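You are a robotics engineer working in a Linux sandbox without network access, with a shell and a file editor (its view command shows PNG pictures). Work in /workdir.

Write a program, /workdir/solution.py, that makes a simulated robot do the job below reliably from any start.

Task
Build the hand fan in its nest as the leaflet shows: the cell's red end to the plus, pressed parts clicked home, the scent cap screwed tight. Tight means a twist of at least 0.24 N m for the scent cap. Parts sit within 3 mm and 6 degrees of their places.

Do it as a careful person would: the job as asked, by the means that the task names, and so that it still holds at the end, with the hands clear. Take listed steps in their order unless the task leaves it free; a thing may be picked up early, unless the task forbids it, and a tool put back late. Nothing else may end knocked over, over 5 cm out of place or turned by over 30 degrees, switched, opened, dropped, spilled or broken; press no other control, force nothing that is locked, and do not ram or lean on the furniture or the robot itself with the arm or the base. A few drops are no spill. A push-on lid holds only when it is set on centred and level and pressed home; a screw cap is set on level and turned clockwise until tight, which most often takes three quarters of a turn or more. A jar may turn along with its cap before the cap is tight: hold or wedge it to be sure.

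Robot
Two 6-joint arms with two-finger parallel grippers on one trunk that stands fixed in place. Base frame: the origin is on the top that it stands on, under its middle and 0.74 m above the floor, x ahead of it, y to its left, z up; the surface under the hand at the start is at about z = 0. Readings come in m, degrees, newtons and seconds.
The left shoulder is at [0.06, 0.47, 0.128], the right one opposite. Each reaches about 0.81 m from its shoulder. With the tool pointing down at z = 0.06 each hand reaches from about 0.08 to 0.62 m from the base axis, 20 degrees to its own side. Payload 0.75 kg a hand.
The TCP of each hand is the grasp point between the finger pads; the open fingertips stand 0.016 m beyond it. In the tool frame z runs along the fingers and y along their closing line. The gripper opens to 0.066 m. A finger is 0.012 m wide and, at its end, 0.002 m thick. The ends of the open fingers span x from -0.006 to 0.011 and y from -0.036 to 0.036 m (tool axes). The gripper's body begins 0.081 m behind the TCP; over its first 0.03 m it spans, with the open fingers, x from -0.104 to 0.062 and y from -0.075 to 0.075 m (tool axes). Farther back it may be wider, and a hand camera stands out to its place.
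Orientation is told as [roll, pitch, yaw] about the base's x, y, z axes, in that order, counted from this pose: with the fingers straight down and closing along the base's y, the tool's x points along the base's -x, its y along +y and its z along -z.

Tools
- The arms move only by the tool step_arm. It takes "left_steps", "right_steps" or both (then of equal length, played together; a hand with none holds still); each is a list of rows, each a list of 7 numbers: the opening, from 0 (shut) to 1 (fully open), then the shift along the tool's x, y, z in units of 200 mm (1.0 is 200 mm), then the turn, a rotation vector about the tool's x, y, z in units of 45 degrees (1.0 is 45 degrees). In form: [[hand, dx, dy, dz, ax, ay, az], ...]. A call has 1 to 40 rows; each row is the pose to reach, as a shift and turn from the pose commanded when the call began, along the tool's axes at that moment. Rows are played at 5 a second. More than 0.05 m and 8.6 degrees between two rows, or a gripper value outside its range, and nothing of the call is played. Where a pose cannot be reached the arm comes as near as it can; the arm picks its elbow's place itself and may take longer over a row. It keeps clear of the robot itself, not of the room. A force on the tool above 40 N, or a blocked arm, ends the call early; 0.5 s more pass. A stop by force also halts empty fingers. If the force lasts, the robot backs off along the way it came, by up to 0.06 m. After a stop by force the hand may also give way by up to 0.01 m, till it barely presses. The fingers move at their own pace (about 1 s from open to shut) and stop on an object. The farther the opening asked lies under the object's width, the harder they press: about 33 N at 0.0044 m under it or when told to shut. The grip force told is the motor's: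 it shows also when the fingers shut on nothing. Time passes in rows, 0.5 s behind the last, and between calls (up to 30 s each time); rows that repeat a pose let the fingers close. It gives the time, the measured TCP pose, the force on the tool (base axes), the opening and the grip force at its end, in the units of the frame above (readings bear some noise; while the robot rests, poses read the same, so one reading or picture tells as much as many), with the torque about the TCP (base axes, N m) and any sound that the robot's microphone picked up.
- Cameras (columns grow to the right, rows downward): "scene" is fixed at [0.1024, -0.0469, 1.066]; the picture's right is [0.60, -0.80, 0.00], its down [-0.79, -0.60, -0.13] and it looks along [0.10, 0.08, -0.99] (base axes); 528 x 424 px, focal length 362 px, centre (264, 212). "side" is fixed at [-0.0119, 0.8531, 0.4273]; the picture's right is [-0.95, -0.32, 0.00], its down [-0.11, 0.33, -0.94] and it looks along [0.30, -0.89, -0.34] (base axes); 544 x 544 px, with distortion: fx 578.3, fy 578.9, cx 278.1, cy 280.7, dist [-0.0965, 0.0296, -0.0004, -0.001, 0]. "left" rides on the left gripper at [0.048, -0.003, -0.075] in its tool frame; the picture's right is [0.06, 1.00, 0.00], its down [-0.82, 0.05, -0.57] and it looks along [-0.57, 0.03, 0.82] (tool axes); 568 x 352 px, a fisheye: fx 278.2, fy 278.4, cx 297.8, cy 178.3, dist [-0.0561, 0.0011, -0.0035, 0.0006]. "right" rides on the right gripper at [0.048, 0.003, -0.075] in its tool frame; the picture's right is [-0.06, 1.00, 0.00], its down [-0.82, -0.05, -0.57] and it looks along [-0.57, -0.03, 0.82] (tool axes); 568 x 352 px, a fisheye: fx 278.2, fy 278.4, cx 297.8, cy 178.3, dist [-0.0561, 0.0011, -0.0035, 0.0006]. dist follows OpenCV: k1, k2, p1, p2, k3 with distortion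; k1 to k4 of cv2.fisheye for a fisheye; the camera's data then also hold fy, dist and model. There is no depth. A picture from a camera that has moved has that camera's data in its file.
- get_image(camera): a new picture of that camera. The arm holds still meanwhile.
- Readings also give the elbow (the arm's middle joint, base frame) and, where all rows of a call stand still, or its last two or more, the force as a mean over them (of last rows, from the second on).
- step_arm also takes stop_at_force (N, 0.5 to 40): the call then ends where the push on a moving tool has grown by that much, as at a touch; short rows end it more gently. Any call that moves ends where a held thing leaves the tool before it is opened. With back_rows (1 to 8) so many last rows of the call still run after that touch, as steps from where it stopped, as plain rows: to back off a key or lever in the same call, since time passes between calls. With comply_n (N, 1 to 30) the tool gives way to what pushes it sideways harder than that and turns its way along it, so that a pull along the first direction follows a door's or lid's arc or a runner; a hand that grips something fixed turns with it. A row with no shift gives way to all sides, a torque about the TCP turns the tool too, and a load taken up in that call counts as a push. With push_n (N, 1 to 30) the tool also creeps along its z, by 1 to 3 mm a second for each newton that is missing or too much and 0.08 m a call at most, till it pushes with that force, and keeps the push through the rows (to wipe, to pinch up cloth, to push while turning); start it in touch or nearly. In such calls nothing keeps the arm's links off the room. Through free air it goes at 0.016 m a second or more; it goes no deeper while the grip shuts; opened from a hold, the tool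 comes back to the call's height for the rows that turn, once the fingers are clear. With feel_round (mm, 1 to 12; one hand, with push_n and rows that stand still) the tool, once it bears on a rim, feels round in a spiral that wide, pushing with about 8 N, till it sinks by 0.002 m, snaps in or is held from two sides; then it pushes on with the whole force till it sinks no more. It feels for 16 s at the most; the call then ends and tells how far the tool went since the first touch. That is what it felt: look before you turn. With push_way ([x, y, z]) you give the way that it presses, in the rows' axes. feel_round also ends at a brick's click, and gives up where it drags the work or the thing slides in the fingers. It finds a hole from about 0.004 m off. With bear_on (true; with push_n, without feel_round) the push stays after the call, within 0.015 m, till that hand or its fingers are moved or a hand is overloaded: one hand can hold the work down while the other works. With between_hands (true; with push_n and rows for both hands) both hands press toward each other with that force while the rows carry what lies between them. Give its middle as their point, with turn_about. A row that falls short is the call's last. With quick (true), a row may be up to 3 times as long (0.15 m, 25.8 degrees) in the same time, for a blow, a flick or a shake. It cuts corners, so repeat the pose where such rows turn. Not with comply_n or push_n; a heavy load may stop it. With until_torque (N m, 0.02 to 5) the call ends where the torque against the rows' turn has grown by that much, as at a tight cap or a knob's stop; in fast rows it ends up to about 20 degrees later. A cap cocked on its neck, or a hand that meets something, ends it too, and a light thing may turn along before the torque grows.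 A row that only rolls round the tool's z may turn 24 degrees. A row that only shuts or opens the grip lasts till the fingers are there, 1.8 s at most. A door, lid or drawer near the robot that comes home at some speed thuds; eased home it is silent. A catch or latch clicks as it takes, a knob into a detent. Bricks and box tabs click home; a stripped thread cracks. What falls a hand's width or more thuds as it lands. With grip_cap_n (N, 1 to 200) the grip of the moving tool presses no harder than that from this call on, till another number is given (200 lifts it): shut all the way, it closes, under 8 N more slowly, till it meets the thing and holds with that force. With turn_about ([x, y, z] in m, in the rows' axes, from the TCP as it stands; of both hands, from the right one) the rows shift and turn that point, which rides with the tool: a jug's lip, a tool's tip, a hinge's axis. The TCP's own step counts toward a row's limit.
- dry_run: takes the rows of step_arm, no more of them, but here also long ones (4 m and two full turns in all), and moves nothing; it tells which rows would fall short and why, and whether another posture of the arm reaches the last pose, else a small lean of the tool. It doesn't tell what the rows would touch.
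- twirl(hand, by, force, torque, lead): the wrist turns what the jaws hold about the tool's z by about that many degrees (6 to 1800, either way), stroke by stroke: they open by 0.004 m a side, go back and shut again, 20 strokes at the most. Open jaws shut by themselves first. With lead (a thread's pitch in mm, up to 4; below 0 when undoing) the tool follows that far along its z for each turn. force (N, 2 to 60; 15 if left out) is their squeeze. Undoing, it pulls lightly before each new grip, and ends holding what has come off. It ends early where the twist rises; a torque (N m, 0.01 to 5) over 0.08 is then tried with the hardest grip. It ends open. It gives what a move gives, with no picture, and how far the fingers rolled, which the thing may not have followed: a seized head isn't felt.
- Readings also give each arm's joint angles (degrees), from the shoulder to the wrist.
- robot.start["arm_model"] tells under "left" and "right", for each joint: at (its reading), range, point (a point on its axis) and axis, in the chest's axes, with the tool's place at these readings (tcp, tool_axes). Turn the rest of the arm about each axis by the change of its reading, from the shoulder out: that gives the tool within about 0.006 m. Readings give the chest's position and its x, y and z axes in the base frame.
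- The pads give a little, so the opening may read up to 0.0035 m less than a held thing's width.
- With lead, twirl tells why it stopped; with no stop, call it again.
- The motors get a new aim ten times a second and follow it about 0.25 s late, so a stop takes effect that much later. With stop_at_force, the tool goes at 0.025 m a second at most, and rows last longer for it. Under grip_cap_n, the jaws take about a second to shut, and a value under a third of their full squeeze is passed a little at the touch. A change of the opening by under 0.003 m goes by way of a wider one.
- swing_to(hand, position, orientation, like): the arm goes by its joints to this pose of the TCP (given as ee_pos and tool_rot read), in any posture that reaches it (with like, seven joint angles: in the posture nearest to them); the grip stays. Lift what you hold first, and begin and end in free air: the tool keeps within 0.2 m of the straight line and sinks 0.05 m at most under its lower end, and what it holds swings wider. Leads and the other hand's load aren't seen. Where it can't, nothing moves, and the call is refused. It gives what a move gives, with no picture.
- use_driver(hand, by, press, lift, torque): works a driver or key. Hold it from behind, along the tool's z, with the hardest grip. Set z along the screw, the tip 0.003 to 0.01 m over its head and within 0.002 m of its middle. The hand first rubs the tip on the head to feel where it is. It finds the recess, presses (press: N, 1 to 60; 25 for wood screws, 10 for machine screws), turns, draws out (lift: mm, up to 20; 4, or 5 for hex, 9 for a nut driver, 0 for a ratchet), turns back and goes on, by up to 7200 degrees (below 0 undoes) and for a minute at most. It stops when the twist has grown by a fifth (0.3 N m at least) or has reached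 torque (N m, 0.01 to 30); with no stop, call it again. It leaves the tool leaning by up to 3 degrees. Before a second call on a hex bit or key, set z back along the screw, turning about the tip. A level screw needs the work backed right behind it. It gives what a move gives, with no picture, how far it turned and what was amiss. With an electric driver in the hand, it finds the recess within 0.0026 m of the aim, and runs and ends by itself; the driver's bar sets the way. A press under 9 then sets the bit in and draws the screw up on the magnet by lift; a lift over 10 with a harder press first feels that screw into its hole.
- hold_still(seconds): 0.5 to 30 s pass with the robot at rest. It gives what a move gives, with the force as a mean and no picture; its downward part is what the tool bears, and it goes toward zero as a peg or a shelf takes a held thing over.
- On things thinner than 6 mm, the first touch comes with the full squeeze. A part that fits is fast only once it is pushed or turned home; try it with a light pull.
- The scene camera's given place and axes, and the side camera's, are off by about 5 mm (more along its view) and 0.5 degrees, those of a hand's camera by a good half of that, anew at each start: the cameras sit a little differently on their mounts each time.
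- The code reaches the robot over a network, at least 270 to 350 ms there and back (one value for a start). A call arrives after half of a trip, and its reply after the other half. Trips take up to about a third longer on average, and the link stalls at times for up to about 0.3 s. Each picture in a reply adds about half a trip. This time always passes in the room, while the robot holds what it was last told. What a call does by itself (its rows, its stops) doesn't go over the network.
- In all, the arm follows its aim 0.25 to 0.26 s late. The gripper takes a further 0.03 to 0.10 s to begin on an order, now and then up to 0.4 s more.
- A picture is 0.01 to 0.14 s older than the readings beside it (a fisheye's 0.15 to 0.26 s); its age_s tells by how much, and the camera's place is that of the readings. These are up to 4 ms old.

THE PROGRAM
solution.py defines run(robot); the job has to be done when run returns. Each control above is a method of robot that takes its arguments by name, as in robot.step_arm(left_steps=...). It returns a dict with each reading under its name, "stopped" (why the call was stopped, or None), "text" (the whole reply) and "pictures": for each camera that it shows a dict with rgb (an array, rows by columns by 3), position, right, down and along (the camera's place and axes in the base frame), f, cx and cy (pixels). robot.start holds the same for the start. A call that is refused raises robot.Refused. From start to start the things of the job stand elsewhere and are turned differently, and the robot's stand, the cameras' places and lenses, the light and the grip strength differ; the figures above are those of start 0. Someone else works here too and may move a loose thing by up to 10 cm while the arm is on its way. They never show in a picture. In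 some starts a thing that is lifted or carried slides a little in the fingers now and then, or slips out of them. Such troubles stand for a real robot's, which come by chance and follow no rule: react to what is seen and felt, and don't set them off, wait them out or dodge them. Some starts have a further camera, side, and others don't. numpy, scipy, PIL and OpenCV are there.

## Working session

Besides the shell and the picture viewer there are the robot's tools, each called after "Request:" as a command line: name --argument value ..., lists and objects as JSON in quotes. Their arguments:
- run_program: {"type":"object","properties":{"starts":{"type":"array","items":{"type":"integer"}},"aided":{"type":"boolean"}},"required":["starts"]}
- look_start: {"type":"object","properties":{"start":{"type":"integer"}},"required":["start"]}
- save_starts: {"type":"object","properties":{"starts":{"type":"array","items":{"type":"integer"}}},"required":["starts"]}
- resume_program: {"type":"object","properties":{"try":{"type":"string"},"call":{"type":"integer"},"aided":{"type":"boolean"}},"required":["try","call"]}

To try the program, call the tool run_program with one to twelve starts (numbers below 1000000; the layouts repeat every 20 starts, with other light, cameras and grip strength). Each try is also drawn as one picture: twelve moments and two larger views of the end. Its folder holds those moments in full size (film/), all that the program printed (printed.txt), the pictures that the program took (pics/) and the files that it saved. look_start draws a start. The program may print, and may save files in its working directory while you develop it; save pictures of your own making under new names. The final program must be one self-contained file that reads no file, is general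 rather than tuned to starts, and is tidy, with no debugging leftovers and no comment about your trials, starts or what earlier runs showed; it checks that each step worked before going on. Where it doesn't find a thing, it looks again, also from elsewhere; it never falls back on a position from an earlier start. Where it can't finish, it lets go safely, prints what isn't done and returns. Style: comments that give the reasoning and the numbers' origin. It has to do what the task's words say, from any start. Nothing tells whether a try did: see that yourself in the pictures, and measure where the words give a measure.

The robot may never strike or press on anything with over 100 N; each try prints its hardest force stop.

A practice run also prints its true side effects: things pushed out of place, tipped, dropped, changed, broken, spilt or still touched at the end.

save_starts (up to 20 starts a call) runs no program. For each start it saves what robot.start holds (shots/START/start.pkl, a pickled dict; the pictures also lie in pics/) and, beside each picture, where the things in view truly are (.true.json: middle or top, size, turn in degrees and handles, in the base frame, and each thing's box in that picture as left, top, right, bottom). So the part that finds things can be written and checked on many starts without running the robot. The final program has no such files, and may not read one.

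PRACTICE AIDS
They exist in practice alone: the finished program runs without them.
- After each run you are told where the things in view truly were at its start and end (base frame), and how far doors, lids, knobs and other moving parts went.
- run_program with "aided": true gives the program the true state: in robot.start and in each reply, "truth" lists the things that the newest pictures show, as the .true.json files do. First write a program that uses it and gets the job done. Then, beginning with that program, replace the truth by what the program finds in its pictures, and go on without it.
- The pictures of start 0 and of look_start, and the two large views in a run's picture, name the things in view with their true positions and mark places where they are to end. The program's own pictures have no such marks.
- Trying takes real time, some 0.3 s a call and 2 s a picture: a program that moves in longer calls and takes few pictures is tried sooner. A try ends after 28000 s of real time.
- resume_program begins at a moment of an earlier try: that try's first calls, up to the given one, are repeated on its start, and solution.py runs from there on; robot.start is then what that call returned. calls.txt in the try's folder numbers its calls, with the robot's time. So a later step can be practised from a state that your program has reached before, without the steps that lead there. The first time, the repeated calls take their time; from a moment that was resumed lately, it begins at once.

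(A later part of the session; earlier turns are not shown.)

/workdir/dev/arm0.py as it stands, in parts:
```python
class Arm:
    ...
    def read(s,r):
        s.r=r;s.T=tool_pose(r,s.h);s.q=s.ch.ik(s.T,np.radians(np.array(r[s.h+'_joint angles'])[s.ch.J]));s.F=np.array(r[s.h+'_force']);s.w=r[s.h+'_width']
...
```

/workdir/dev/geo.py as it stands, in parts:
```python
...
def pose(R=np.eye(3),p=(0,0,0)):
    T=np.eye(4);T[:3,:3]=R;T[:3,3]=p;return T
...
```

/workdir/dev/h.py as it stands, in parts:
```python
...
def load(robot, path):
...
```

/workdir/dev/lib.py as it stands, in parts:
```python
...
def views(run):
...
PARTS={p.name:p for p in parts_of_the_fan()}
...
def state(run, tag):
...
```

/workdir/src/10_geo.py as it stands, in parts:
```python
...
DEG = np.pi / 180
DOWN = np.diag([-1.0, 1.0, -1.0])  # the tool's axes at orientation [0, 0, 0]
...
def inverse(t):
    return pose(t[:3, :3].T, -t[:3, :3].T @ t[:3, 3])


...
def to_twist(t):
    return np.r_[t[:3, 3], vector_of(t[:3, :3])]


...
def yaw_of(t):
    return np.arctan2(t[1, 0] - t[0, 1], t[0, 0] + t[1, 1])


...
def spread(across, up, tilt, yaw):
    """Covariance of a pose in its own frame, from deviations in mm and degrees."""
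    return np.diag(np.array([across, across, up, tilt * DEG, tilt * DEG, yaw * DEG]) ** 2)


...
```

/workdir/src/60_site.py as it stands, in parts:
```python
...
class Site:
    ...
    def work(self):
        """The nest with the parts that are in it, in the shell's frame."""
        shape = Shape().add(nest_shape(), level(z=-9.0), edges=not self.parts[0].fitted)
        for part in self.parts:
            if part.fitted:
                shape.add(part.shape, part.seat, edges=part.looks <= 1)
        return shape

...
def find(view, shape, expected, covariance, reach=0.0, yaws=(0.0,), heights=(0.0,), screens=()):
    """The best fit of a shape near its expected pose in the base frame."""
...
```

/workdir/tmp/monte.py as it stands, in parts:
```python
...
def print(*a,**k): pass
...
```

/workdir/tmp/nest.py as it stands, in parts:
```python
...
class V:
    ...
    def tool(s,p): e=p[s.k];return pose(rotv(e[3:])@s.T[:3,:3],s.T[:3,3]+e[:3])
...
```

```bash
cd /workdir; cat tmp/v.py; cat dev/lib.py; python3 tmp/v.py 058_start140 29 30 31 33 61; for r in runs/058*; do grep -m1 -A0 ' work ' $r/notes.txt; done
```

```text
exec(open('/workdir/dev/lib.py').read())
V=views(sys.argv[1]); ims=[label(V[int(i)].rgb[...,::-1].copy(),f'{i} {V[int(i)].name} call {V[int(i)].call}') for i in sys.argv[2:]]
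sheet(ims,2)
for i in sys.argv[2:]: v=V[int(i)]; print(i,v.call,v.side,np.degrees(v.q),apply(v.tool,FINGERTIP),v.width)
import os;os.environ["OMP_NUM_THREADS"]=os.environ["OPENBLAS_NUM_THREADS"]="1"
import sys,pickle,json,glob,os,time
sys.path.insert(0,'/workdir/dev')
import edge as old, geo as oldgeo
for f in sorted(glob.glob('/workdir/src/[1-3]*.py')): exec(compile(open(f).read(),f,'exec'))
np.set_printoptions(suppress=True,linewidth=170,precision=2)
def mm(T): T=T.copy();T[:3,3]*=1000;return T
def overlay(v,items,box=None,s=3,gam=0.75):
    pts=[]
    for (sh,pl,*scr),col in zip(items,[(0,0,255),(0,255,255),(255,255,0),(255,0,255)]*3):
        e=v.visible_edges(sh,pl,*scr);pts.append((v.trace(e,pl)[0],col))
    if box is None:
        u=pts[0][0] if len(pts[0][0]) else np.array([[284,176.]]);c=(u.max(0)+u.min(0))/2;h=int((u.max(0)-u.min(0)).max()/2+12)
    else: c,h=box
    s=s/(2*h);M=np.array([[s,0,-s*(c[0]-h)],[0,s,-s*(c[1]-h)]]);n=int(round(2*h*s))
    o=cv2.warpAffine((255*(v.rgb[...,::-1]/255.)**gam).astype(np.uint8),M,(n,n),flags=cv2.INTER_CUBIC)
    for uv,col in pts:
        for p in uv@M[:,:2].T+M[:,2]: cv2.circle(o,tuple(np.round(p*8).astype(int).tolist()),9,col,-1,cv2.LINE_AA,3)
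    return o
def sheet(ims,C,out='/workdir/tmp/a.png'):
    h=max(i.shape[0] for i in ims);w=max(i.shape[1] for i in ims)
    ims=[cv2.copyMakeBorder(i,0,h-i.shape[0],0,w-i.shape[1],0) for i in ims]
    while len(ims)%C: ims.append(ims[0]*0)
    cv2.imwrite(out,np.vstack([np.hstack(ims[i:i+C]) for i in range(0,len(ims),C)]))
def ba(build,params,obs,sig=1.0,reaches=(4,3,3,2,2,2),fixed=()):
    """obs: list of dict(view,place,prior,cov[,screens]); fits params and places"""
    names=[n for n in params if n not in fixed];p=dict(params);p0=dict(params)
    for reach in reaches:
        sh=build(**p);var=[build(**{**p,n:p[n]+1e-3}) for n in names]
        H=np.eye(len(names))/sig**2;g=-np.array([p[n]-p0[n] for n in names])/sig**2;errs=[]
        for o in obs:
            v=o['view'];f=v.refine(sh,o['place'],o['prior'],o['cov'],o.get('screens',()),(reach,reach));o['place']=pl=f.place;o['fit']=f
            eye=inverse(pl)[:3,3];E=sh.edges_from(eye);vis=v.visible_edges(sh,pl,o.get('screens',()))
            if len(vis)<8: continue
            keys={r.tobytes() for r in vis};ok=np.array([r.tobytes() in keys for r in E]);E=E[ok]
            px,n=v.trace(E,pl);off,h=v.steps(px,n,E[:,6],reach);P=apply(pl,E[:,:3])
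            sl=np.stack([((v.lens.project(P+.01*a)-px)*n).sum(1)/.01 for a in pl[:3,:3].T],1);J=np.c_[sl,np.cross(E[:,:3],sl)]
            K=[]
            for s2 in var:
                E2=s2.edges_from(eye)
                K.append(((E2[ok,:3]-E[:,:3])*sl).sum(1)/1e-3 if len(E2)==len(ok) else np.zeros(len(E)))
            K=np.array(K).T;sc=max(.4,reach/5);w=np.clip((h-2.5)/9.5,0,1)/(1+(off/sc)**2)/(2*sc)**2
            S=np.linalg.inv(o['cov']);A=J.T@(J*w[:,None])+S;B=J.T@(K*w[:,None]);ga=J.T@(w*off)-S@to_twist(inverse(o['prior'])@pl)
            H+=K.T@(K*w[:,None])-B.T@np.linalg.solve(A,B);g+=K.T@(w*off)-B.T@np.linalg.solve(A,ga);errs.append(np.abs(off[h>4]))
        d=np.linalg.solve(H,g)
        for n,x in zip(names,d): p[n]+=x
    sd=np.sqrt(np.diag(np.linalg.inv(H)))
    print('med',np.median(np.concatenate(errs)).round(3),'support',np.array([o['fit'].support for o in obs]))
    print(', '.join(f'{n}={p[n]:.2f}' for n in p));print('sd>0.15:',{n:round(s,2) for n,s in zip(names,sd) if s>.15})
    return p
def old_views(run):
    L=pickle.load(open(f'/workdir/runs/{run}/log.pkl','rb'))
    if isinstance(L,tuple): L=L[0]
    MT={}
    for h in('left','right'):
        c=[l for l in L if l['hand']==h and l['name']=='fingers'] or [l for l in L if l['hand']==h and l['name'] in('short cell','power key','scent pad')]
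        MT[h]=old.fit_mount([(l['pic'],l['read'][h+'_width']) for l in c],h)
    out=[]
    for l in L:
        h=l['hand'];T=oldgeo.tool_pose(l['read'],h);v=View(l['pic'],mm(T@MT[h]));v.name=l['name'];v.hand=h;v.tool=mm(T);v.mount=mm(MT[h]);v.l=l
        v.usable[old.finger_mask(oldgeo.Lens(l['pic']),MT[h],l['read'][h+'_width'],v.rgb.shape)]=0;out.append(v)
    return out
def sweep(vp,sh,x0,x1,y0,y1,z,s=8,grid=10,gam=.8):
    X,Y=np.meshgrid(np.arange(x0,x1,1/s),np.arange(y1,y0,-1/s));P=np.stack([X,Y,X*0+z],-1).reshape(-1,3);acc=0;W=1e-9
    for v,pl in vp:
        C=apply(pl,P);w=v.shows(C)*1.
        if sh is not None: w*=~sh.hides(P,inverse(pl)[:3,3])
        w*=(100/np.linalg.norm(C,axis=1))**3
        acc=acc+sample(v.rgb.astype(np.float32),v.lens.project(C),cv2.INTER_CUBIC)*w[:,None];W=W+w[:,None]
    o=(255*np.clip((acc/W).reshape(X.shape+(3,))[...,::-1]/255,0,1)**gam).astype(np.uint8).copy()
    for x in range(int(np.ceil(x0/grid))*grid,int(x1),grid):
        cv2.putText(o,str(x),(int((x-x0)*s)-8,10),0,.35,(0,255,255),1)
        for y in range(int(np.ceil(y0/grid))*grid,int(y1),grid): cv2.circle(o,(int((x-x0)*s),int((y1-y)*s)),1,(0,255,255),-1)
    cv2.putText(o,f'z={z}',(2,o.shape[0]-5),0,.5,(0,0,255),1)
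    return o
for f in sorted(glob.glob('/workdir/src/[4-8]*.py')): exec(compile(open(f).read(),f,'exec'))
def views(run):
    out=[]
    for d in pickle.load(open(glob.glob(f'/workdir/runs/{run}*/views.pkl')[0],'rb')):
        v=View(dict(rgb=d['rgb'],f=1,cx=0,cy=0),d['camera']);v.lens.__dict__.update(d['lens'])
        v.usable=np.unpackbits(d['usable'])[:v.usable.size].reshape(v.usable.shape)
        for k in d:
            if k not in('rgb','lens','usable'): setattr(v,k,d[k])
        out.append(v)
    return out
PARTS={p.name:p for p in parts_of_the_fan()}
def label(im,t): cv2.putText(im,t,(3,14),0,.5,(0,255,255),1);return im

def log(*a): print(*a)
def note(*a): pass
def survey_data(run):
    st=pickle.load(open(glob.glob(f'/workdir/runs/{run}*/state_sighted.pkl')[0],'rb'))
    class R: pass
    r=R(); r.start=st['start']; site=Site(r)
    for a,d in zip(site.arms,st['arms']): a.__dict__.update(d)
    site.nest=st['nest']; V=[v for v in views(run) if v.name=='survey']; T={}
    for v in V:
        v.arm=site.arms[v.side=='right']; v.raw=v.camera; v.camera=v.arm.tool(v.q)@v.arm.mount
        for t in v.truth: T[t['name']]=t
    return site,V,T
def true_place(t):
    p=level(t['centre'][0]*1000,t['centre'][1]*1000,0,(t['yaw']+(0 if 'impeller' in t['name'] else 90))*DEG)
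    return p@level(52.5) if t['name']=='front shell' else p
def state(run, tag):
    st=pickle.load(open(glob.glob(f'/workdir/runs/{run}*/state_{tag}.pkl')[0],'rb'))
    class R: pass
    r=R(); r.start=st['start']; site=Site(r)
    for a,d in zip(site.arms,st['arms']): a.__dict__.update(d)
    for p,(place,fitted,seat) in zip(site.parts,st['parts']): p.place,p.fitted=place,fitted
    site.nest,site.fixtures=st['nest'],[]
    for kind,d,p in st['fixtures']:
        s=object.__new__(globals()[kind]); s.__dict__.update(d); site.fixtures.append((s,p))
    return site
def surveys_of(run):
    """all surveys of a run: (site, views, truth)"""
    site=state(run,'done-1' if glob.glob(f'/workdir/runs/{run}*/state_done-1.pkl') else 'sighted'); V=[v for v in views(run) if v.name=='survey']; out=[]
    for k in range(0,len(V)-13,14):
        T={}
        for v in V[k:k+14]:
            v.arm=site.arms[v.side=='right']; v.camera=v.arm.tool(v.q)@v.arm.mount
            for t in v.truth: T[t['name']]=t
        out.append((site,V[k:k+14],T))
    return out
Arm.force=Arm.squeeze=0; View.owner=None
29 128 right [53.22 32.65 74.56 -8.71 65.37 54.61] [394.75 -70.4   48.42] 40.800000000000004
30 128 right [53.22 32.65 74.56 -8.71 65.37 54.61] [394.75 -70.4   48.42] 40.800000000000004
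31 149 right [56.59 44.7  50.7  -8.79 77.51 56.52] [400.91  -9.96  59.96] 49.099999999999994
33 152 right [57.6  50.84 37.29 -8.59 85.13 56.61] [401.13   9.67  69.64] 49.099999999999994
61 265 right [  54.19   31.69   76.52   -9.28   64.72 -124.67] [393.1  -70.93  48.42] 40.800000000000004
  v30 r work sup 1.00 n 39 [ 1.51  1.44 -0.61  0.08  0.01 -0.17]
  v30 l work sup 0.84 n 86 [ 0.9   0.11  1.22  0.26  0.27 -0.07]
  v30 l work sup 0.96 n 48 [-0.19  0.09  0.51  0.19  0.18 -0.06]
  v30 r work sup 0.83 n 81 [ 0.28 -0.16 -0.57 -0.31  0.15  0.06]
  v30 r work sup 0.89 n 80 [-0.21  0.07  1.11 -0.33  0.14  0.18]
  v27 r work sup 0.81 n 83 [ 2.12 -1.14 -0.14 -0.31  0.3  -0.12]
  v27 r work sup 0.83 n 54 [ 0.17  0.56 -0.33 -0.28  0.15  0.01]
  v30 l work sup 0.86 n 57 [ 0.43 -0.37 -0.29  0.13  0.03 -0.07]
  v30 r work sup 0.97 n 37 [ 5.42 -0.66  0.69  0.14  0.04 -0.09]
  v30 l work sup 0.97 n 37 [ 0.38 -1.04 -0.02  0.19  0.03 -0.12]
  v30 l work sup 1.00 n 42 [ 0.12 -0.62 -0.21  0.17  0.02 -0.12]
  v30 r work sup 1.00 n 31 [ 0.58  0.72  0.16 -0.1   0.13 -0.05]
```

View /workdir/tmp/a.png

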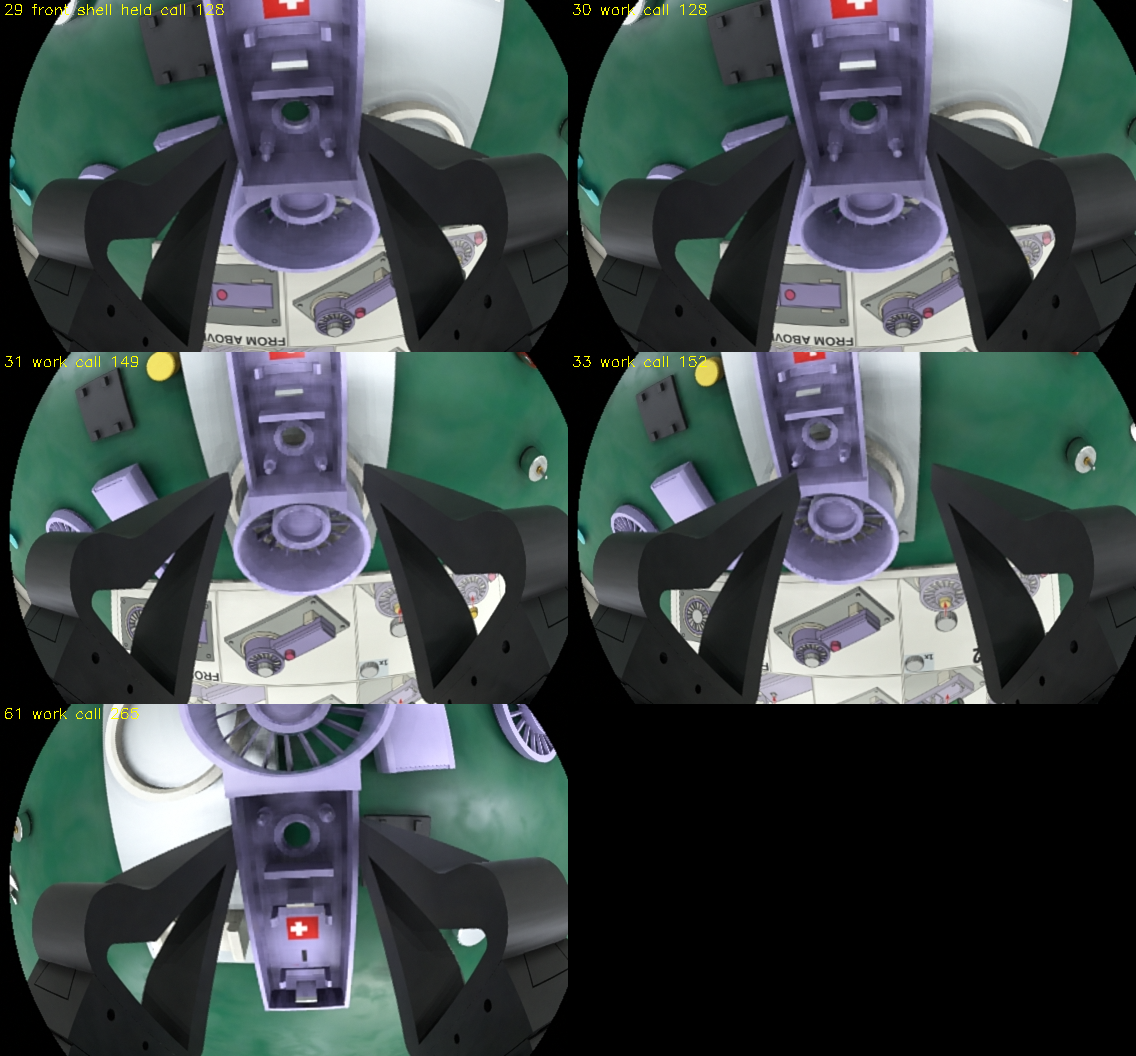

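```bash
cd /workdir; cat > tmp/w1.py <<'EOF'
exec(open('/workdir/dev/lib.py').read())
rows=[]
for r in sorted(glob.glob('/workdir/runs/058*')):
    run=os.path.basename(r); V=views(run); site=state(run,'done-1')
    for i,v in enumerate(V):
        if v.name!='work': continue
        for p,f in zip(site.parts,v.fitted): p.fitted=f
        d=to_twist(inverse(v.expected)@v.camera@v.place)
        k=sum(v.fitted); rows.append((k,*d[:3],v.load is not None))
        if k==0 and v.load is not None:
            scr=[(PARTS[v.load[0]].shape,v.tool@v.load[1])]
            f0=find(v,site.work(),v.expected,spread(2,1.5,.5,.5),0,screens=scr); f1=find(v,site.work(),v.expected,spread(2,1.5,.5,.5),5,screens=scr)
            print(run,i,round(yaw_of(v.tool@pose(DOWN))/DEG),[(round(f.support,2),f.count,to_twist(inverse(v.expected)@v.camera@f.place)[:3]) for f in (f0,f1)],np.sqrt(np.diag(f1.covariance))[:3])
rows=np.array(rows)
for k in range(12):
    a=rows[rows[:,0]==k]
    if len(a): print(k,len(a),a[:,1:4].mean(0),a[:,1:4].std(0),np.abs(a[:,1:4]).max(0))
EOF
python3 tmp/w1.py; sed -n 140,158p runs/058_start140/notes.txt | cut -c1-170; sed -n 335,400p runs/058_start143/notes.txt | cut -c1-170
```

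```text
058_start132 30 1 [(np.float64(0.97), 38, array([0.94, 0.56, 0.49])), (np.float64(1.0), 39, array([ 1.51,  1.44, -0.61]))] [0.27 0.5  0.68]
058_start133 30 0 [(np.float64(0.84), 86, array([0.9 , 0.11, 1.22])), (np.float64(0.84), 86, array([0.9 , 0.11, 1.22]))] [0.3  0.36 0.51]
058_start134 30 0 [(np.float64(0.96), 48, array([-0.19,  0.09,  0.51])), (np.float64(0.96), 48, array([-0.19,  0.09,  0.51]))] [0.2  0.37 0.56]
058_start135 30 -1 [(np.float64(0.83), 81, array([ 0.28, -0.16, -0.57])), (np.float64(0.83), 81, array([ 0.28, -0.16, -0.57]))] [0.62 0.67 1.01]
058_start136 30 0 [(np.float64(0.88), 78, array([-0.21,  0.05,  1.14])), (np.float64(0.89), 80, array([-0.21,  0.07,  1.11]))] [0.11 0.22 0.38]
058_start137 27 0 [(np.float64(0.7), 84, array([ 0.14, -2.04, -0.17])), (np.float64(0.81), 83, array([ 2.12, -1.14, -0.14]))] [0.84 0.77 0.98]
058_start138 27 0 [(np.float64(0.83), 54, array([ 0.17,  0.56, -0.33])), (np.float64(0.83), 54, array([ 0.17,  0.56, -0.33]))] [0.44 0.63 0.95]
058_start139 30 1 [(np.float64(0.86), 57, array([ 0.43, -0.37, -0.29])), (np.float64(0.86), 57, array([ 0.43, -0.37, -0.29]))] [0.48 0.66 1.03]
058_start140 30 0 [(np.float64(0.87), 55, array([ 0.64,  0.49, -0.14])), (np.float64(0.97), 37, array([ 5.42, -0.66,  0.69]))] [0.77 0.88 1.11]
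058_start140 61 -180 [(np.float64(0.75), 124, array([ 0.11, -0.58,  0.46])), (np.float64(0.75), 124, array([ 0.11, -0.58,  0.46]))] [0.12 0.34 0.56]
058_start141 30 1 [(np.float64(0.97), 37, array([ 0.38, -1.04, -0.02])), (np.float64(0.97), 37, array([ 0.38, -1.04, -0.02]))] [0.6  0.95 1.15]
058_start142 30 2 [(np.float64(1.0), 42, array([ 0.12, -0.62, -0.21])), (np.float64(1.0), 42, array([ 0.12, -0.62, -0.21]))] [0.59 0.82 1.15]
058_start143 30 -1 [(np.float64(1.0), 31, array([0.58, 0.72, 0.16])), (np.float64(1.0), 31, array([0.58, 0.72, 0.16]))] [0.62 0.94 1.16]
0 28 [ 0.37 -0.22  0.04] [1.76 0.61 0.47] [6.74 1.54 1.22]
1 12 [-0.04  0.15  0.99] [0.42 0.45 0.38] [0.93 0.88 1.48]
2 21 [-0.55 -0.03  0.76] [0.45 0.7  0.54] [1.26 1.62 1.72]
3 22 [-0.54 -0.36  0.01] [0.86 1.08 0.45] [2.65 3.91 1.14]
4 21 [-0.31  0.14  0.34] [0.56 0.79 0.56] [1.34 1.51 1.4 ]
5 10 [-0.63  0.25  0.06] [0.57 0.9  0.68] [1.94 1.5  1.11]
6 10 [-0.71  0.01  0.02] [0.74 0.6  0.74] [1.78 1.02 1.21]
7 10 [-0.83 -0.27  0.66] [0.55 0.54 0.37] [1.69 1.11 1.19]
8 10 [-0.76  0.06  0.78] [0.66 0.74 0.48] [1.57 1.39 1.66]
9 20 [-0.65  0.09  0.93] [0.43 0.78 0.56] [1.6  1.53 2.2 ]
10 10 [-0.51  0.01  0.9 ] [0.35 0.79 0.46] [0.87 1.73 1.95]
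11 20 [-0.28 -0.32  1.78] [0.85 1.27 1.22] [1.88 3.27 4.35]
  v69 l work sup 0.72 n 428 [-0.4   0.27  1.23 -0.41 -0.13 -0.07]
  peck (0, 0) [ 0.61  0.48 10.15]
    F 0 [1.26 0.98 7.86] [-1.6  1.5  2.2] []
    F 0 [0.55 0.68 6.35] [-4.1  6.6  1. ] []
    F 0 [0.12 1.3  3.35] [-3.5  3.9  1.1] []
   [328] step_arm None ['heard: snap']
    press 2 [ 0.38  0.68 -0.35] [-2.5  3.6  0.9] ['snap']
== checkpoint done1 call 331
  plan 2.3674591597151613 1.800515158557373
## five-blade impeller left True lean 20 [448.02 -10.3   39.5 ]
  v70 l five-blade impeller sup 0.96 n 160 [ 3.57  2.06  2.7  -0.24 -0.01 71.79]
  v71 l five-blade impeller sup 0.99 n 149 [ 0.21  0.17 -0.14  0.15 -0.01  0.08]
  miss [ 0.21 -1.18  1.  ] width 22.4 22.4
  v72 l five-blade impeller held sup 0.90 n 105 [ 0.14  0.11 -0.05 -0.05 -0.2  -0.12]
  v73 l five-blade impeller held sup 0.70 n 105 [ 0.06 -0.26 -0.27 -0.3   0.08  0.13]
      ~ 340 None [-0.69 -0.66  0.17] [-0.7 -0.9 -4.1] [-0.14  0.02  0.01  0.09  0.02  0.18]
!! fitting the five-blade impeller a pose is out of reach   None
  down -0.17446268273608823
      five-blade impeller merit 0.54 [367.68 264.63] [0.39 0.99]
    turn 13 30 0.08 0.07 [ 0.21 -0.89 -1.82] 28.6 []
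    turn 14 15 0.04 0.07 [ 0.07 -0.95 -1.87] 28.6 []
    turn 15 0 0.12 0.07 [ 0.24 -0.52 -2.27] 28.400000000000002 []
    turn 16 -15 0.09 0.07 [ 0.18 -0.49 -2.39] 28.400000000000002 []
    turn 17 -30 0.13 0.07 [ 0.22 -0.48 -2.7 ] 28.6 []
    turn 18 -45 0.15 0.07 [ 0.32 -0.49 -2.69] 28.6 []
    turn 19 -60 0.09 0.07 [ 0.47 -0.2  -2.76] 28.6 []
  miss [-0.12  0.02 -0.71] width 28.6 25.0
    turn 20 45 0.06 0.07 [ 0.74 -0.93 -0.08] 28.6 []
    turn 21 30 0.06 0.07 [ 0.61 -0.82 -0.24] 28.6 []
    turn 22 15 0.08 0.07 [ 0.58 -0.76 -0.57] 28.6 []
    turn 23 0 0.07 0.07 [ 0.68 -0.77 -0.65] 28.6 []
    turn 24 -15 0.08 0.07 [ 0.84 -0.73 -0.8 ] 28.6 []
    turn 25 -30 0.09 0.07 [ 0.82 -0.73 -0.92] 28.6 []
    turn 26 -45 0.14 0.07 [ 0.87 -0.82 -0.9 ] 28.6 []
    turn 27 -60 0.09 0.07 [ 0.75 -0.33 -0.87] 28.6 []
  miss [-0.14  0.09 -0.09] width 28.8 24.9
    turn 28 45 0.05 0.06 [ 0.48  0.04 -0.78] 28.8 []
    turn 29 30 0.11 0.06 [ 0.48 -0.13 -1.02] 28.8 []
    turn 30 15 0.08 0.06 [ 0.51 -0.1  -1.17] 28.8 []
    turn 31 0 0.09 0.06 [ 0.5  -0.26 -1.35] 28.8 []
    turn 32 -15 0.11 0.06 [ 0.67 -0.3  -1.38] 28.8 []
    turn 33 -30 0.06 0.06 [ 0.67 -0.36 -1.39] 28.8 []
    turn 34 -45 0.13 0.06 [ 0.83 -0.26 -1.51] 28.8 []
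    turn 35 -60 0.13 0.06 [ 0.9  -0.3  -1.47] 28.8 []
      ~ 881 None [ 1.26 -0.34  1.41] [ 8.6   7.42 -0.2 ] [-0.04  0.07 -0.07  0.21  0.21  0.14]
      ~ 882 None [ 1.16 -0.34  1.51] [ 8.39  7.06 -0.19] [-0.04  0.07 -0.07  0.21  0.21  0.14]
      ~ 883 None [ 1.07 -0.24  1.71] [ 8.02  6.82 -0.59] [-0.04  0.07 -0.07  0.21  0.21  0.14]
      ~ 884 None [ 0.96 -0.24  1.81] [ 7.76  6.65 -0.35] [-0.04  0.07 -0.07  0.21  0.21  0.14]
      ~ 885 None [ 0.67 -0.23  2.2 ] [ 7.18  6.5  -0.25] [-0.04  0.07 -0.07  0.21  0.21  0.14]
      ~ 886 None [ 0.59 -0.12  2.31] [ 6.85  6.54 -0.35] [-0.04  0.07 -0.07  0.21  0.21  0.14]
      ~ 887 None [ 0.59 -0.12  2.51] [ 6.65  5.77 -0.37] [-0.04  0.07 -0.07  0.21  0.21  0.14]
      ~ 888 None [ 0.48 -0.13  2.6 ] [ 6.17  5.88 -0.41] [-0.04  0.07 -0.07  0.21  0.21  0.14]
!! fitting the scent cap the hand does not get to the cap   None
== checkpoint done10 call 891
## tighten right [270. -90.]
  v114 r work sup 0.61 n 734 [-0.53  0.26  1.62  0.15 -0.08 -0.41]
  v115 l work sup 0.57 n 489 [-1.88  0.08  0.75  0.26  0.02 -0.32]
  helper [ 0.74 -0.33  0.82] [ 2.2 -0.9 16.5]
  miss [-0.74  0.66  1.15] width 29.0 24.7
  stroke 0.09 0.03 [] 
  miss [-0.05 -1.12 -0.25] width 29.0 24.6
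  stroke 0.10 0.03 [] 
  miss [-0.71  1.32  0.27] width 28.7 24.9
  stroke 0.02 0.03 [] 
  miss [-0.4   0.21 -0.73] width 29.0 25.5
  stroke 0.03 0.03 [] 
  miss [-0.41  0.47 -0.95] width 29.1 24.8
  stroke 0.31 0.03 [] 
  end 
== checkpoint done11 call 1034
cpu 44.665195360000006
```

```bash
cd /workdir; python3 tmp/room.py | cut -c1-520 | head -14; sed -n 112,136p runs/058_start135/notes.txt | cut -c1-150; grep -n -A14 '## power key' runs/058_start133/notes.txt | head -24 | cut -c1-150
```

```text
front shell 10 0:20(21.2) 180:20(19.6)
motor 10 0:16(4.9) 20:16(4.9) 40:16(4.9) 60:16(4.9) 80:16(4.9) 100:16(4.9) 120:16(4.9) 140:16(4.9) 160:16(4.9) 180:16(4.9) 200:16(4.9) 220:16(4.9) 240:16(4.9) 260:16(4.9) 280:16(4.9) 300:16(4.9) 320:16(4.9) 340:16(4.9)
five-blade impeller 10 0:20(14.2) 20:20(14.2) 40:20(14.2) 60:20(14.2) 80:20(14.2) 100:20(14.2) 120:20(14.2) 140:20(14.2) 160:20(14.2) 180:20(14.2) 200:20(14.2) 220:20(14.2) 240:20(14.2) 260:20(14.2) 280:20(14.2) 300:20(14.2) 320:20(14.2) 340:20(14.2)
power key 0 0:0(0.4) 10:0(-0.9) 20:0(-0.5) 30:0(-0.5) 40:0(-0.5) 50:0(-0.5) 60:0(-0.5) 70:0(-0.6) 80:0(-0.5) 90:0(-0.5) 100:0(-0.5) 110:0(-1.1) 120:0(-0.5) 130:0(-0.5) 140:0(-0.5) 150:0(-0.5) 160:0(-0.5) 170:0(-0.7) 180:0(0.5) 190:0(-0.7) 200:0(-0.5) 210:0(-0.5) 220:0(-0.5) 230:0(-0.5) 240:0(-0.5) 250:0(-1.1) 260:0(-0.5) 270:0(-0.5) 280:0(-0.5) 290:0(-0.6) 300:0(-0.5) 310:0(-0.5) 320:0(-0.5) 330:0(-0.5) 340:0(-0.5) 350:0(-0.9)
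power key 10 0:11(1.2) 10:0(-0.6) 20:0(-0.4) 30:0(-0.6) 40:0(-0.6) 50:0(-0.6) 60:0(-0.6) 70:0(-1.0) 80:0(-0.6) 90:0(-0.6) 100:0(-0.6) 110:0(-0.6) 120:0(-0.7) 130:0(0.2) 140:0(-0.4) 150:0(0.4) 160:0(-0.6) 170:0(-1.0) 180:0(0.6) 190:0(-1.0) 200:0(-0.6) 210:0(0.4) 220:0(-0.4) 230:0(0.2) 240:0(-0.7) 250:0(-0.6) 260:0(-0.6) 270:0(-0.6) 280:0(-0.6) 290:0(-1.0) 300:0(-0.6) 310:0(-0.6) 320:0(-0.6) 330:0(-0.6) 340:0(-0.4) 350:0(-0.6)
power key 20 0:10(2.0) 10:1(0.2) 20:0(-0.7) 30:0(-0.6) 40:0(-0.9) 50:0(-0.7) 60:0(-0.7) 70:0(-1.1) 80:0(-0.7) 90:0(-0.6) 100:1(-0.7) 110:0(-0.6) 120:0(-0.9) 130:0(-0.5) 140:0(-1.0) 150:0(0.3) 160:0(-0.7) 170:0(-0.9) 180:0(0.1) 190:0(-0.9) 200:0(-0.7) 210:0(0.3) 220:0(-1.0) 230:0(-0.5) 240:0(-0.9) 250:0(-0.6) 260:1(-0.7) 270:0(-0.6) 280:0(-0.7) 290:0(-1.1) 300:0(-0.7) 310:0(-0.7) 320:0(-0.9) 330:0(-0.6) 340:0(-0.7) 350:1(0.2)
speed board 10 0:20(5.4) 90:17.5(5.1) 180:20(3.6) 270:17.5(5.1)
short cell 10 0:12(3.7) 180:12(3.7) 90:0(0.8) 270:0(0.8)
handle cover 10 0:20(6.6) 180:20(6.6)
speed wheel 10 0:20(7.7) 20:20(7.7) 40:20(7.7) 60:20(7.7) 80:20(7.7) 100:20(7.7) 120:20(7.7) 140:20(7.7) 160:20(7.7) 180:20(7.7) 200:20(7.7) 220:20(7.7) 240:20(7.7) 260:20(7.7) 280:20(7.7) 300:20(7.7) 320:20(7.7) 340:20(7.7)
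back grille 10 0:20(12.0) 20:20(12.0) 40:20(12.0) 60:20(12.0) 80:20(12.0) 100:20(12.0) 120:20(12.0) 140:20(12.0) 160:20(12.0) 180:20(12.0) 200:20(12.0) 220:20(12.0) 240:20(12.0) 260:20(12.0) 280:20(12.0) 300:20(12.0) 320:20(12.0) 340:20(12.0)
scent pad 10 0:20(3.9) 20:20(3.9) 40:20(3.9) 60:20(3.9) 80:20(3.9) 100:20(3.9) 120:20(3.9) 140:20(3.9) 160:20(3.9) 180:20(3.9) 200:20(3.9) 220:20(3.9) 240:20(3.9) 260:20(3.9) 280:20(3.9) 300:20(3.9) 320:20(3.9) 340:20(3.9)
scent cap 10 0:20(9.5) 20:20(9.5) 40:20(9.5) 60:20(9.5) 80:20(9.5) 100:20(9.5) 120:20(9.5) 140:20(9.5) 160:20(9.5) 180:20(9.5) 200:20(9.5) 220:20(9.5) 240:20(9.5) 260:20(9.5) 280:20(9.5) 300:20(9.5) 320:20(9.5) 340:20(9.5)
132 [('ell', 1, 49.1), ('ler', -58, 30.5), ('key', -1, 21.7), ('ard', 90, 20.2), ('ard', 89, 20.2), ('pad', 60, 23.8)]
  v49 r seated sup 0.95 n 159 [-1.13  0.11  2.46  0.1   0.06 19.88]
   [259] step_arm None ['heard: snap']
  push [ 0.21 -0.15  1.29] [-0.8 -0.6  4.3] ['snap']
== checkpoint done2 call 260
  plan 3.78550803804453 2.310510153381972
## power key left True lean 10 [291.82 -61.96  25.5 ]
  v50 l power key sup 0.95 n 87 [ 2.22 -1.8   1.08 -0.18 -0.2  -0.02]
  v51 l power key sup 0.95 n 91 [ 0.42 -0.27 -0.81 -0.16 -0.44  0.18]
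  miss [-2.14  0.81 -0.61] width 13.5 24.0
  v52 l power key held sup 0.83 n 52 [ 0.64 -0.77  0.36 -0.15 -0.28 -0.  ]
  v53 l power key held sup 0.83 n 48 [-0.08  0.28  0.44 -0.42 -0.3  -0.  ]
  v54 l power key held sup 0.57 n 47 [ 0.1  -0.08 -0.29 -0.15 -0.09 -0.  ]
  v55 l work sup 0.80 n 521 [ 0.13 -0.19  1.14 -0.12 -0.07 -0.2 ]
  plus 1.2794962 0.6879463
  peck (0, 0) [ 0.51  0.4  10.  ]
    F 0 [ 0.86  0.91 10.22] [-4.4 11.7 -0.2] []
    F 2 [0.12 0.89 5.79] [-5.9 12.5 -1.3] []
    F 2 [ 0.35 -0.16  3.9 ] [  4.9 -11.3   0.9] []
    press 2 [0.02 0.   1.59] [-1.6  3.6  3. ] []
    press 2 [ 0.33 -0.34  1.19] [1.  1.1 4.6] []
    press 4 [ 0.26 -0.32  1.1 ] [ 3.8 -6.7  1.6] []
  v56 l work sup 0.14 n 509 [ 2.65 -3.91  0.82  0.    0.08  0.04]
      ~ 308 None [-0.69 -0.34 -3.92] [ 0.  -1.3 -5.3] [ 0.    0.07 -0.04  0.11 -0.24 -0.08]
!! fitting the power key the work is not as it should be   None
   found power key (array([291.94, -61.93]), -1)
104:## power key right False lean 10 [260.  60.   0.]
105-  v45 r power key sup 0.88 n 83 [ 2.75 -0.3   0.49  0.17 -0.1   0.51]
106-  v46 r power key sup 0.84 n 89 [-0.08  0.25  0.04 -0.17 -0.04 -0.1 ]
107-  miss [-2.06 -1.49 -8.31] width 0.0 20.2
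108-      ~ 253 None [ 0.48 -1.38  0.71] [-1.3 -2.3 -2.9] [ 0.   -0.07  0.    0.02 -0.12  0.08]
109-!! fitting the power key the fingers did not close on it   None
110-      power key merit 0.63 [425.09 -30.54] [0.88 0.49]
111-   found power key (array([424.89, -29.1 ]), 0)
112-      mark speed board [-0.11  0.03 -0.3  -0.13]
113-      speed board merit 0.58 [344.13 288.47] [0.54 0.54]
114-      mark speed board [-0.19  0.44 -0.15 -0.05]
115-   found speed board (array([346.33, 291.36]), -154)
116-      mark short cell [0.04 1.21]
117-      short cell merit 0.61 [247.81  11.85] [0.9  0.75]
118-      mark short cell [1.34 0.09]
--
134:## power key right False lean 10 [200.   0.   0.]
135-  v64 r power key sup 0.93 n 71 [ 0.71  1.04  4.6   1.18  0.97 -2.3 ]
136-  v65 r power key sup 0.88 n 80 [-0.41  0.1   0.11 -0.13 -2.29  0.13]
137-  miss [-0.96 -0.23 -0.55] width 0.3 17.3
138-      ~ 331 None [1.27 0.58 1.07] [1.7 1.8 1.2] [-0.15  0.03  0.01 -0.07  0.13  0.08]
139-!! fitting the power key the fingers did not close on it   None
140-   found power key (array([429.92, -25.55]), 3)
141-      mark speed board [-0.18 -0.25  0.57 -0.27]
```

```bash
cd /workdir; ls dev tmp | tr '\n' ' '; cat dev/exp_jump.py | head -30; for f in dev/exp_res*.py dev/exp_rec*.py; do echo "--- $f"; cat $f | head -30; done 2>/dev/null; sed -n 250,258p runs/058_start133/calls.txt | cut -c1-200
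```

```text
dev: arm0.py ed.py edge.py exp.py exp_board.py exp_cap.py exp_cap2.py exp_drop.py exp_drop2.py exp_grip.py exp_hand.py exp_jump.py exp_pole.py exp_settle.py exp_settle2.py exp_settle3.py exp_small.py exp_steps.py exp_t.py final.py geo.py h.py lib.py mk.py  tmp: a.png abs_100.txt abs_103.txt abs_106.txt abs_109.txt absent.py b.png ba2.py c.png crop.py det.py det2.py e.py e1.py e2.py e3.py e4.py e5.py f0.txt f1.txt f11.py fake.py final.py final_057.py fing.py fit_shell.py fit_shell2.py j.py j2.py k.py key_side.pkl kin.py kin2.py lay.py m.py mont.py monte.py monte_a.txt nest.py nest9.pkl o1 o2 p1.py p2.py p3.py parts0.py rep.py room.py s0.txt s1.txt sc0.png sc10.png shellposes.pkl src_029 src_041 src_048 src_054 src_056 src_057 stray.py stray_0.pkl stray_1.pkl stray_10.pkl stray_11.pkl stray_12.pkl stray_13.pkl stray_14.pkl stray_15.pkl stray_16.pkl stray_17.pkl stray_18.pkl stray_19.pkl stray_2.pkl stray_20.pkl stray_21.pkl stray_22.pkl stray_23.pkl stray_24.pkl stray_25.pkl stray_26.pkl stray_27.pkl stray_28.pkl stray_3.pkl stray_4.pkl stray_5.pkl stray_6.pkl stray_7.pkl stray_8.pkl stray_9.pkl sum.py sw.py t.py t1.py two.py two2.py v.py v1.py v10.py v11.py v12.py v2.py v3.py v4.py v5.py v6.py v7.py v8.py v9.py w1.py def main(robot):
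    robot=Counting(robot); site=Site(robot); rng=np.random.default_rng(1)
    for arm in site.arms: arm.swing(arm.posture(parking_place(arm)))
    for arm,xy in ((site.arms[1],(420,-40)),(site.arms[0],(350,50))):
        R={}
        goal=pose(pointing(-arm.sign*40*DEG,10*DEG),(xy[0],xy[1],90)); arm.swing(arm.posture(shifted(goal,z=30)))
        for n in range(120):
            mode=(1,0.5,0,-0.3)[n%4]
            arm.opening=31.
            arm.slide(shifted(goal,*rng.normal(0,1,2),8)); arm.slide(goal); arm.settle(goal,0.9,0.7)
            m0=arm.miss(goal); centre=arm.q+arm.lead(arm.q,0)
            arm.send([centre+mode*(arm.command-centre)]*2,[0.]*2,grip_cap_n=25)
            m1=arm.miss(goal)
            R.setdefault(mode,[]).append([np.linalg.norm(m0-m1),np.hypot(*m1[:2]),abs(m1[2]),arm.width])
        for k,v in R.items(): print(arm.side,k,'mean',np.mean(v,0),'max',np.max(v,0))
        print(np.degrees(arm.q), np.degrees(arm.learnt).T)
        arm.send([arm.q+arm.lead(arm.q,0)]); q0=arm.q.copy(); p0=apply(arm.tool(),FINGERTIP)
        for kind in ['rest']*6+['hold']*3+['open','shut']*6+['rest']*3+['long']*3:
            if kind=='rest': arm.rest()
            elif kind=='hold': arm.read(robot.hold_still(seconds=2))
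            elif kind=='long': arm.send([arm.command]*10)
            else: arm.jaws(31.*(kind=='open'))
            log(arm.side[0],kind,np.degrees(arm.q-q0),apply(arm.tool(),FINGERTIP)-p0,arm.force)
        arm.swing(arm.posture(parking_place(arm)))
--- dev/exp_res*.py
--- dev/exp_rec*.py
250 338.4 s step_arm
251 339.5 s step_arm
252 340.6 s step_arm
253 341.6 s step_arm
254 343.5 s step_arm
255 344.6 s step_arm
256 345.6 s step_arm
257 347.1 s step_arm
258 351.5 s step_arm
```

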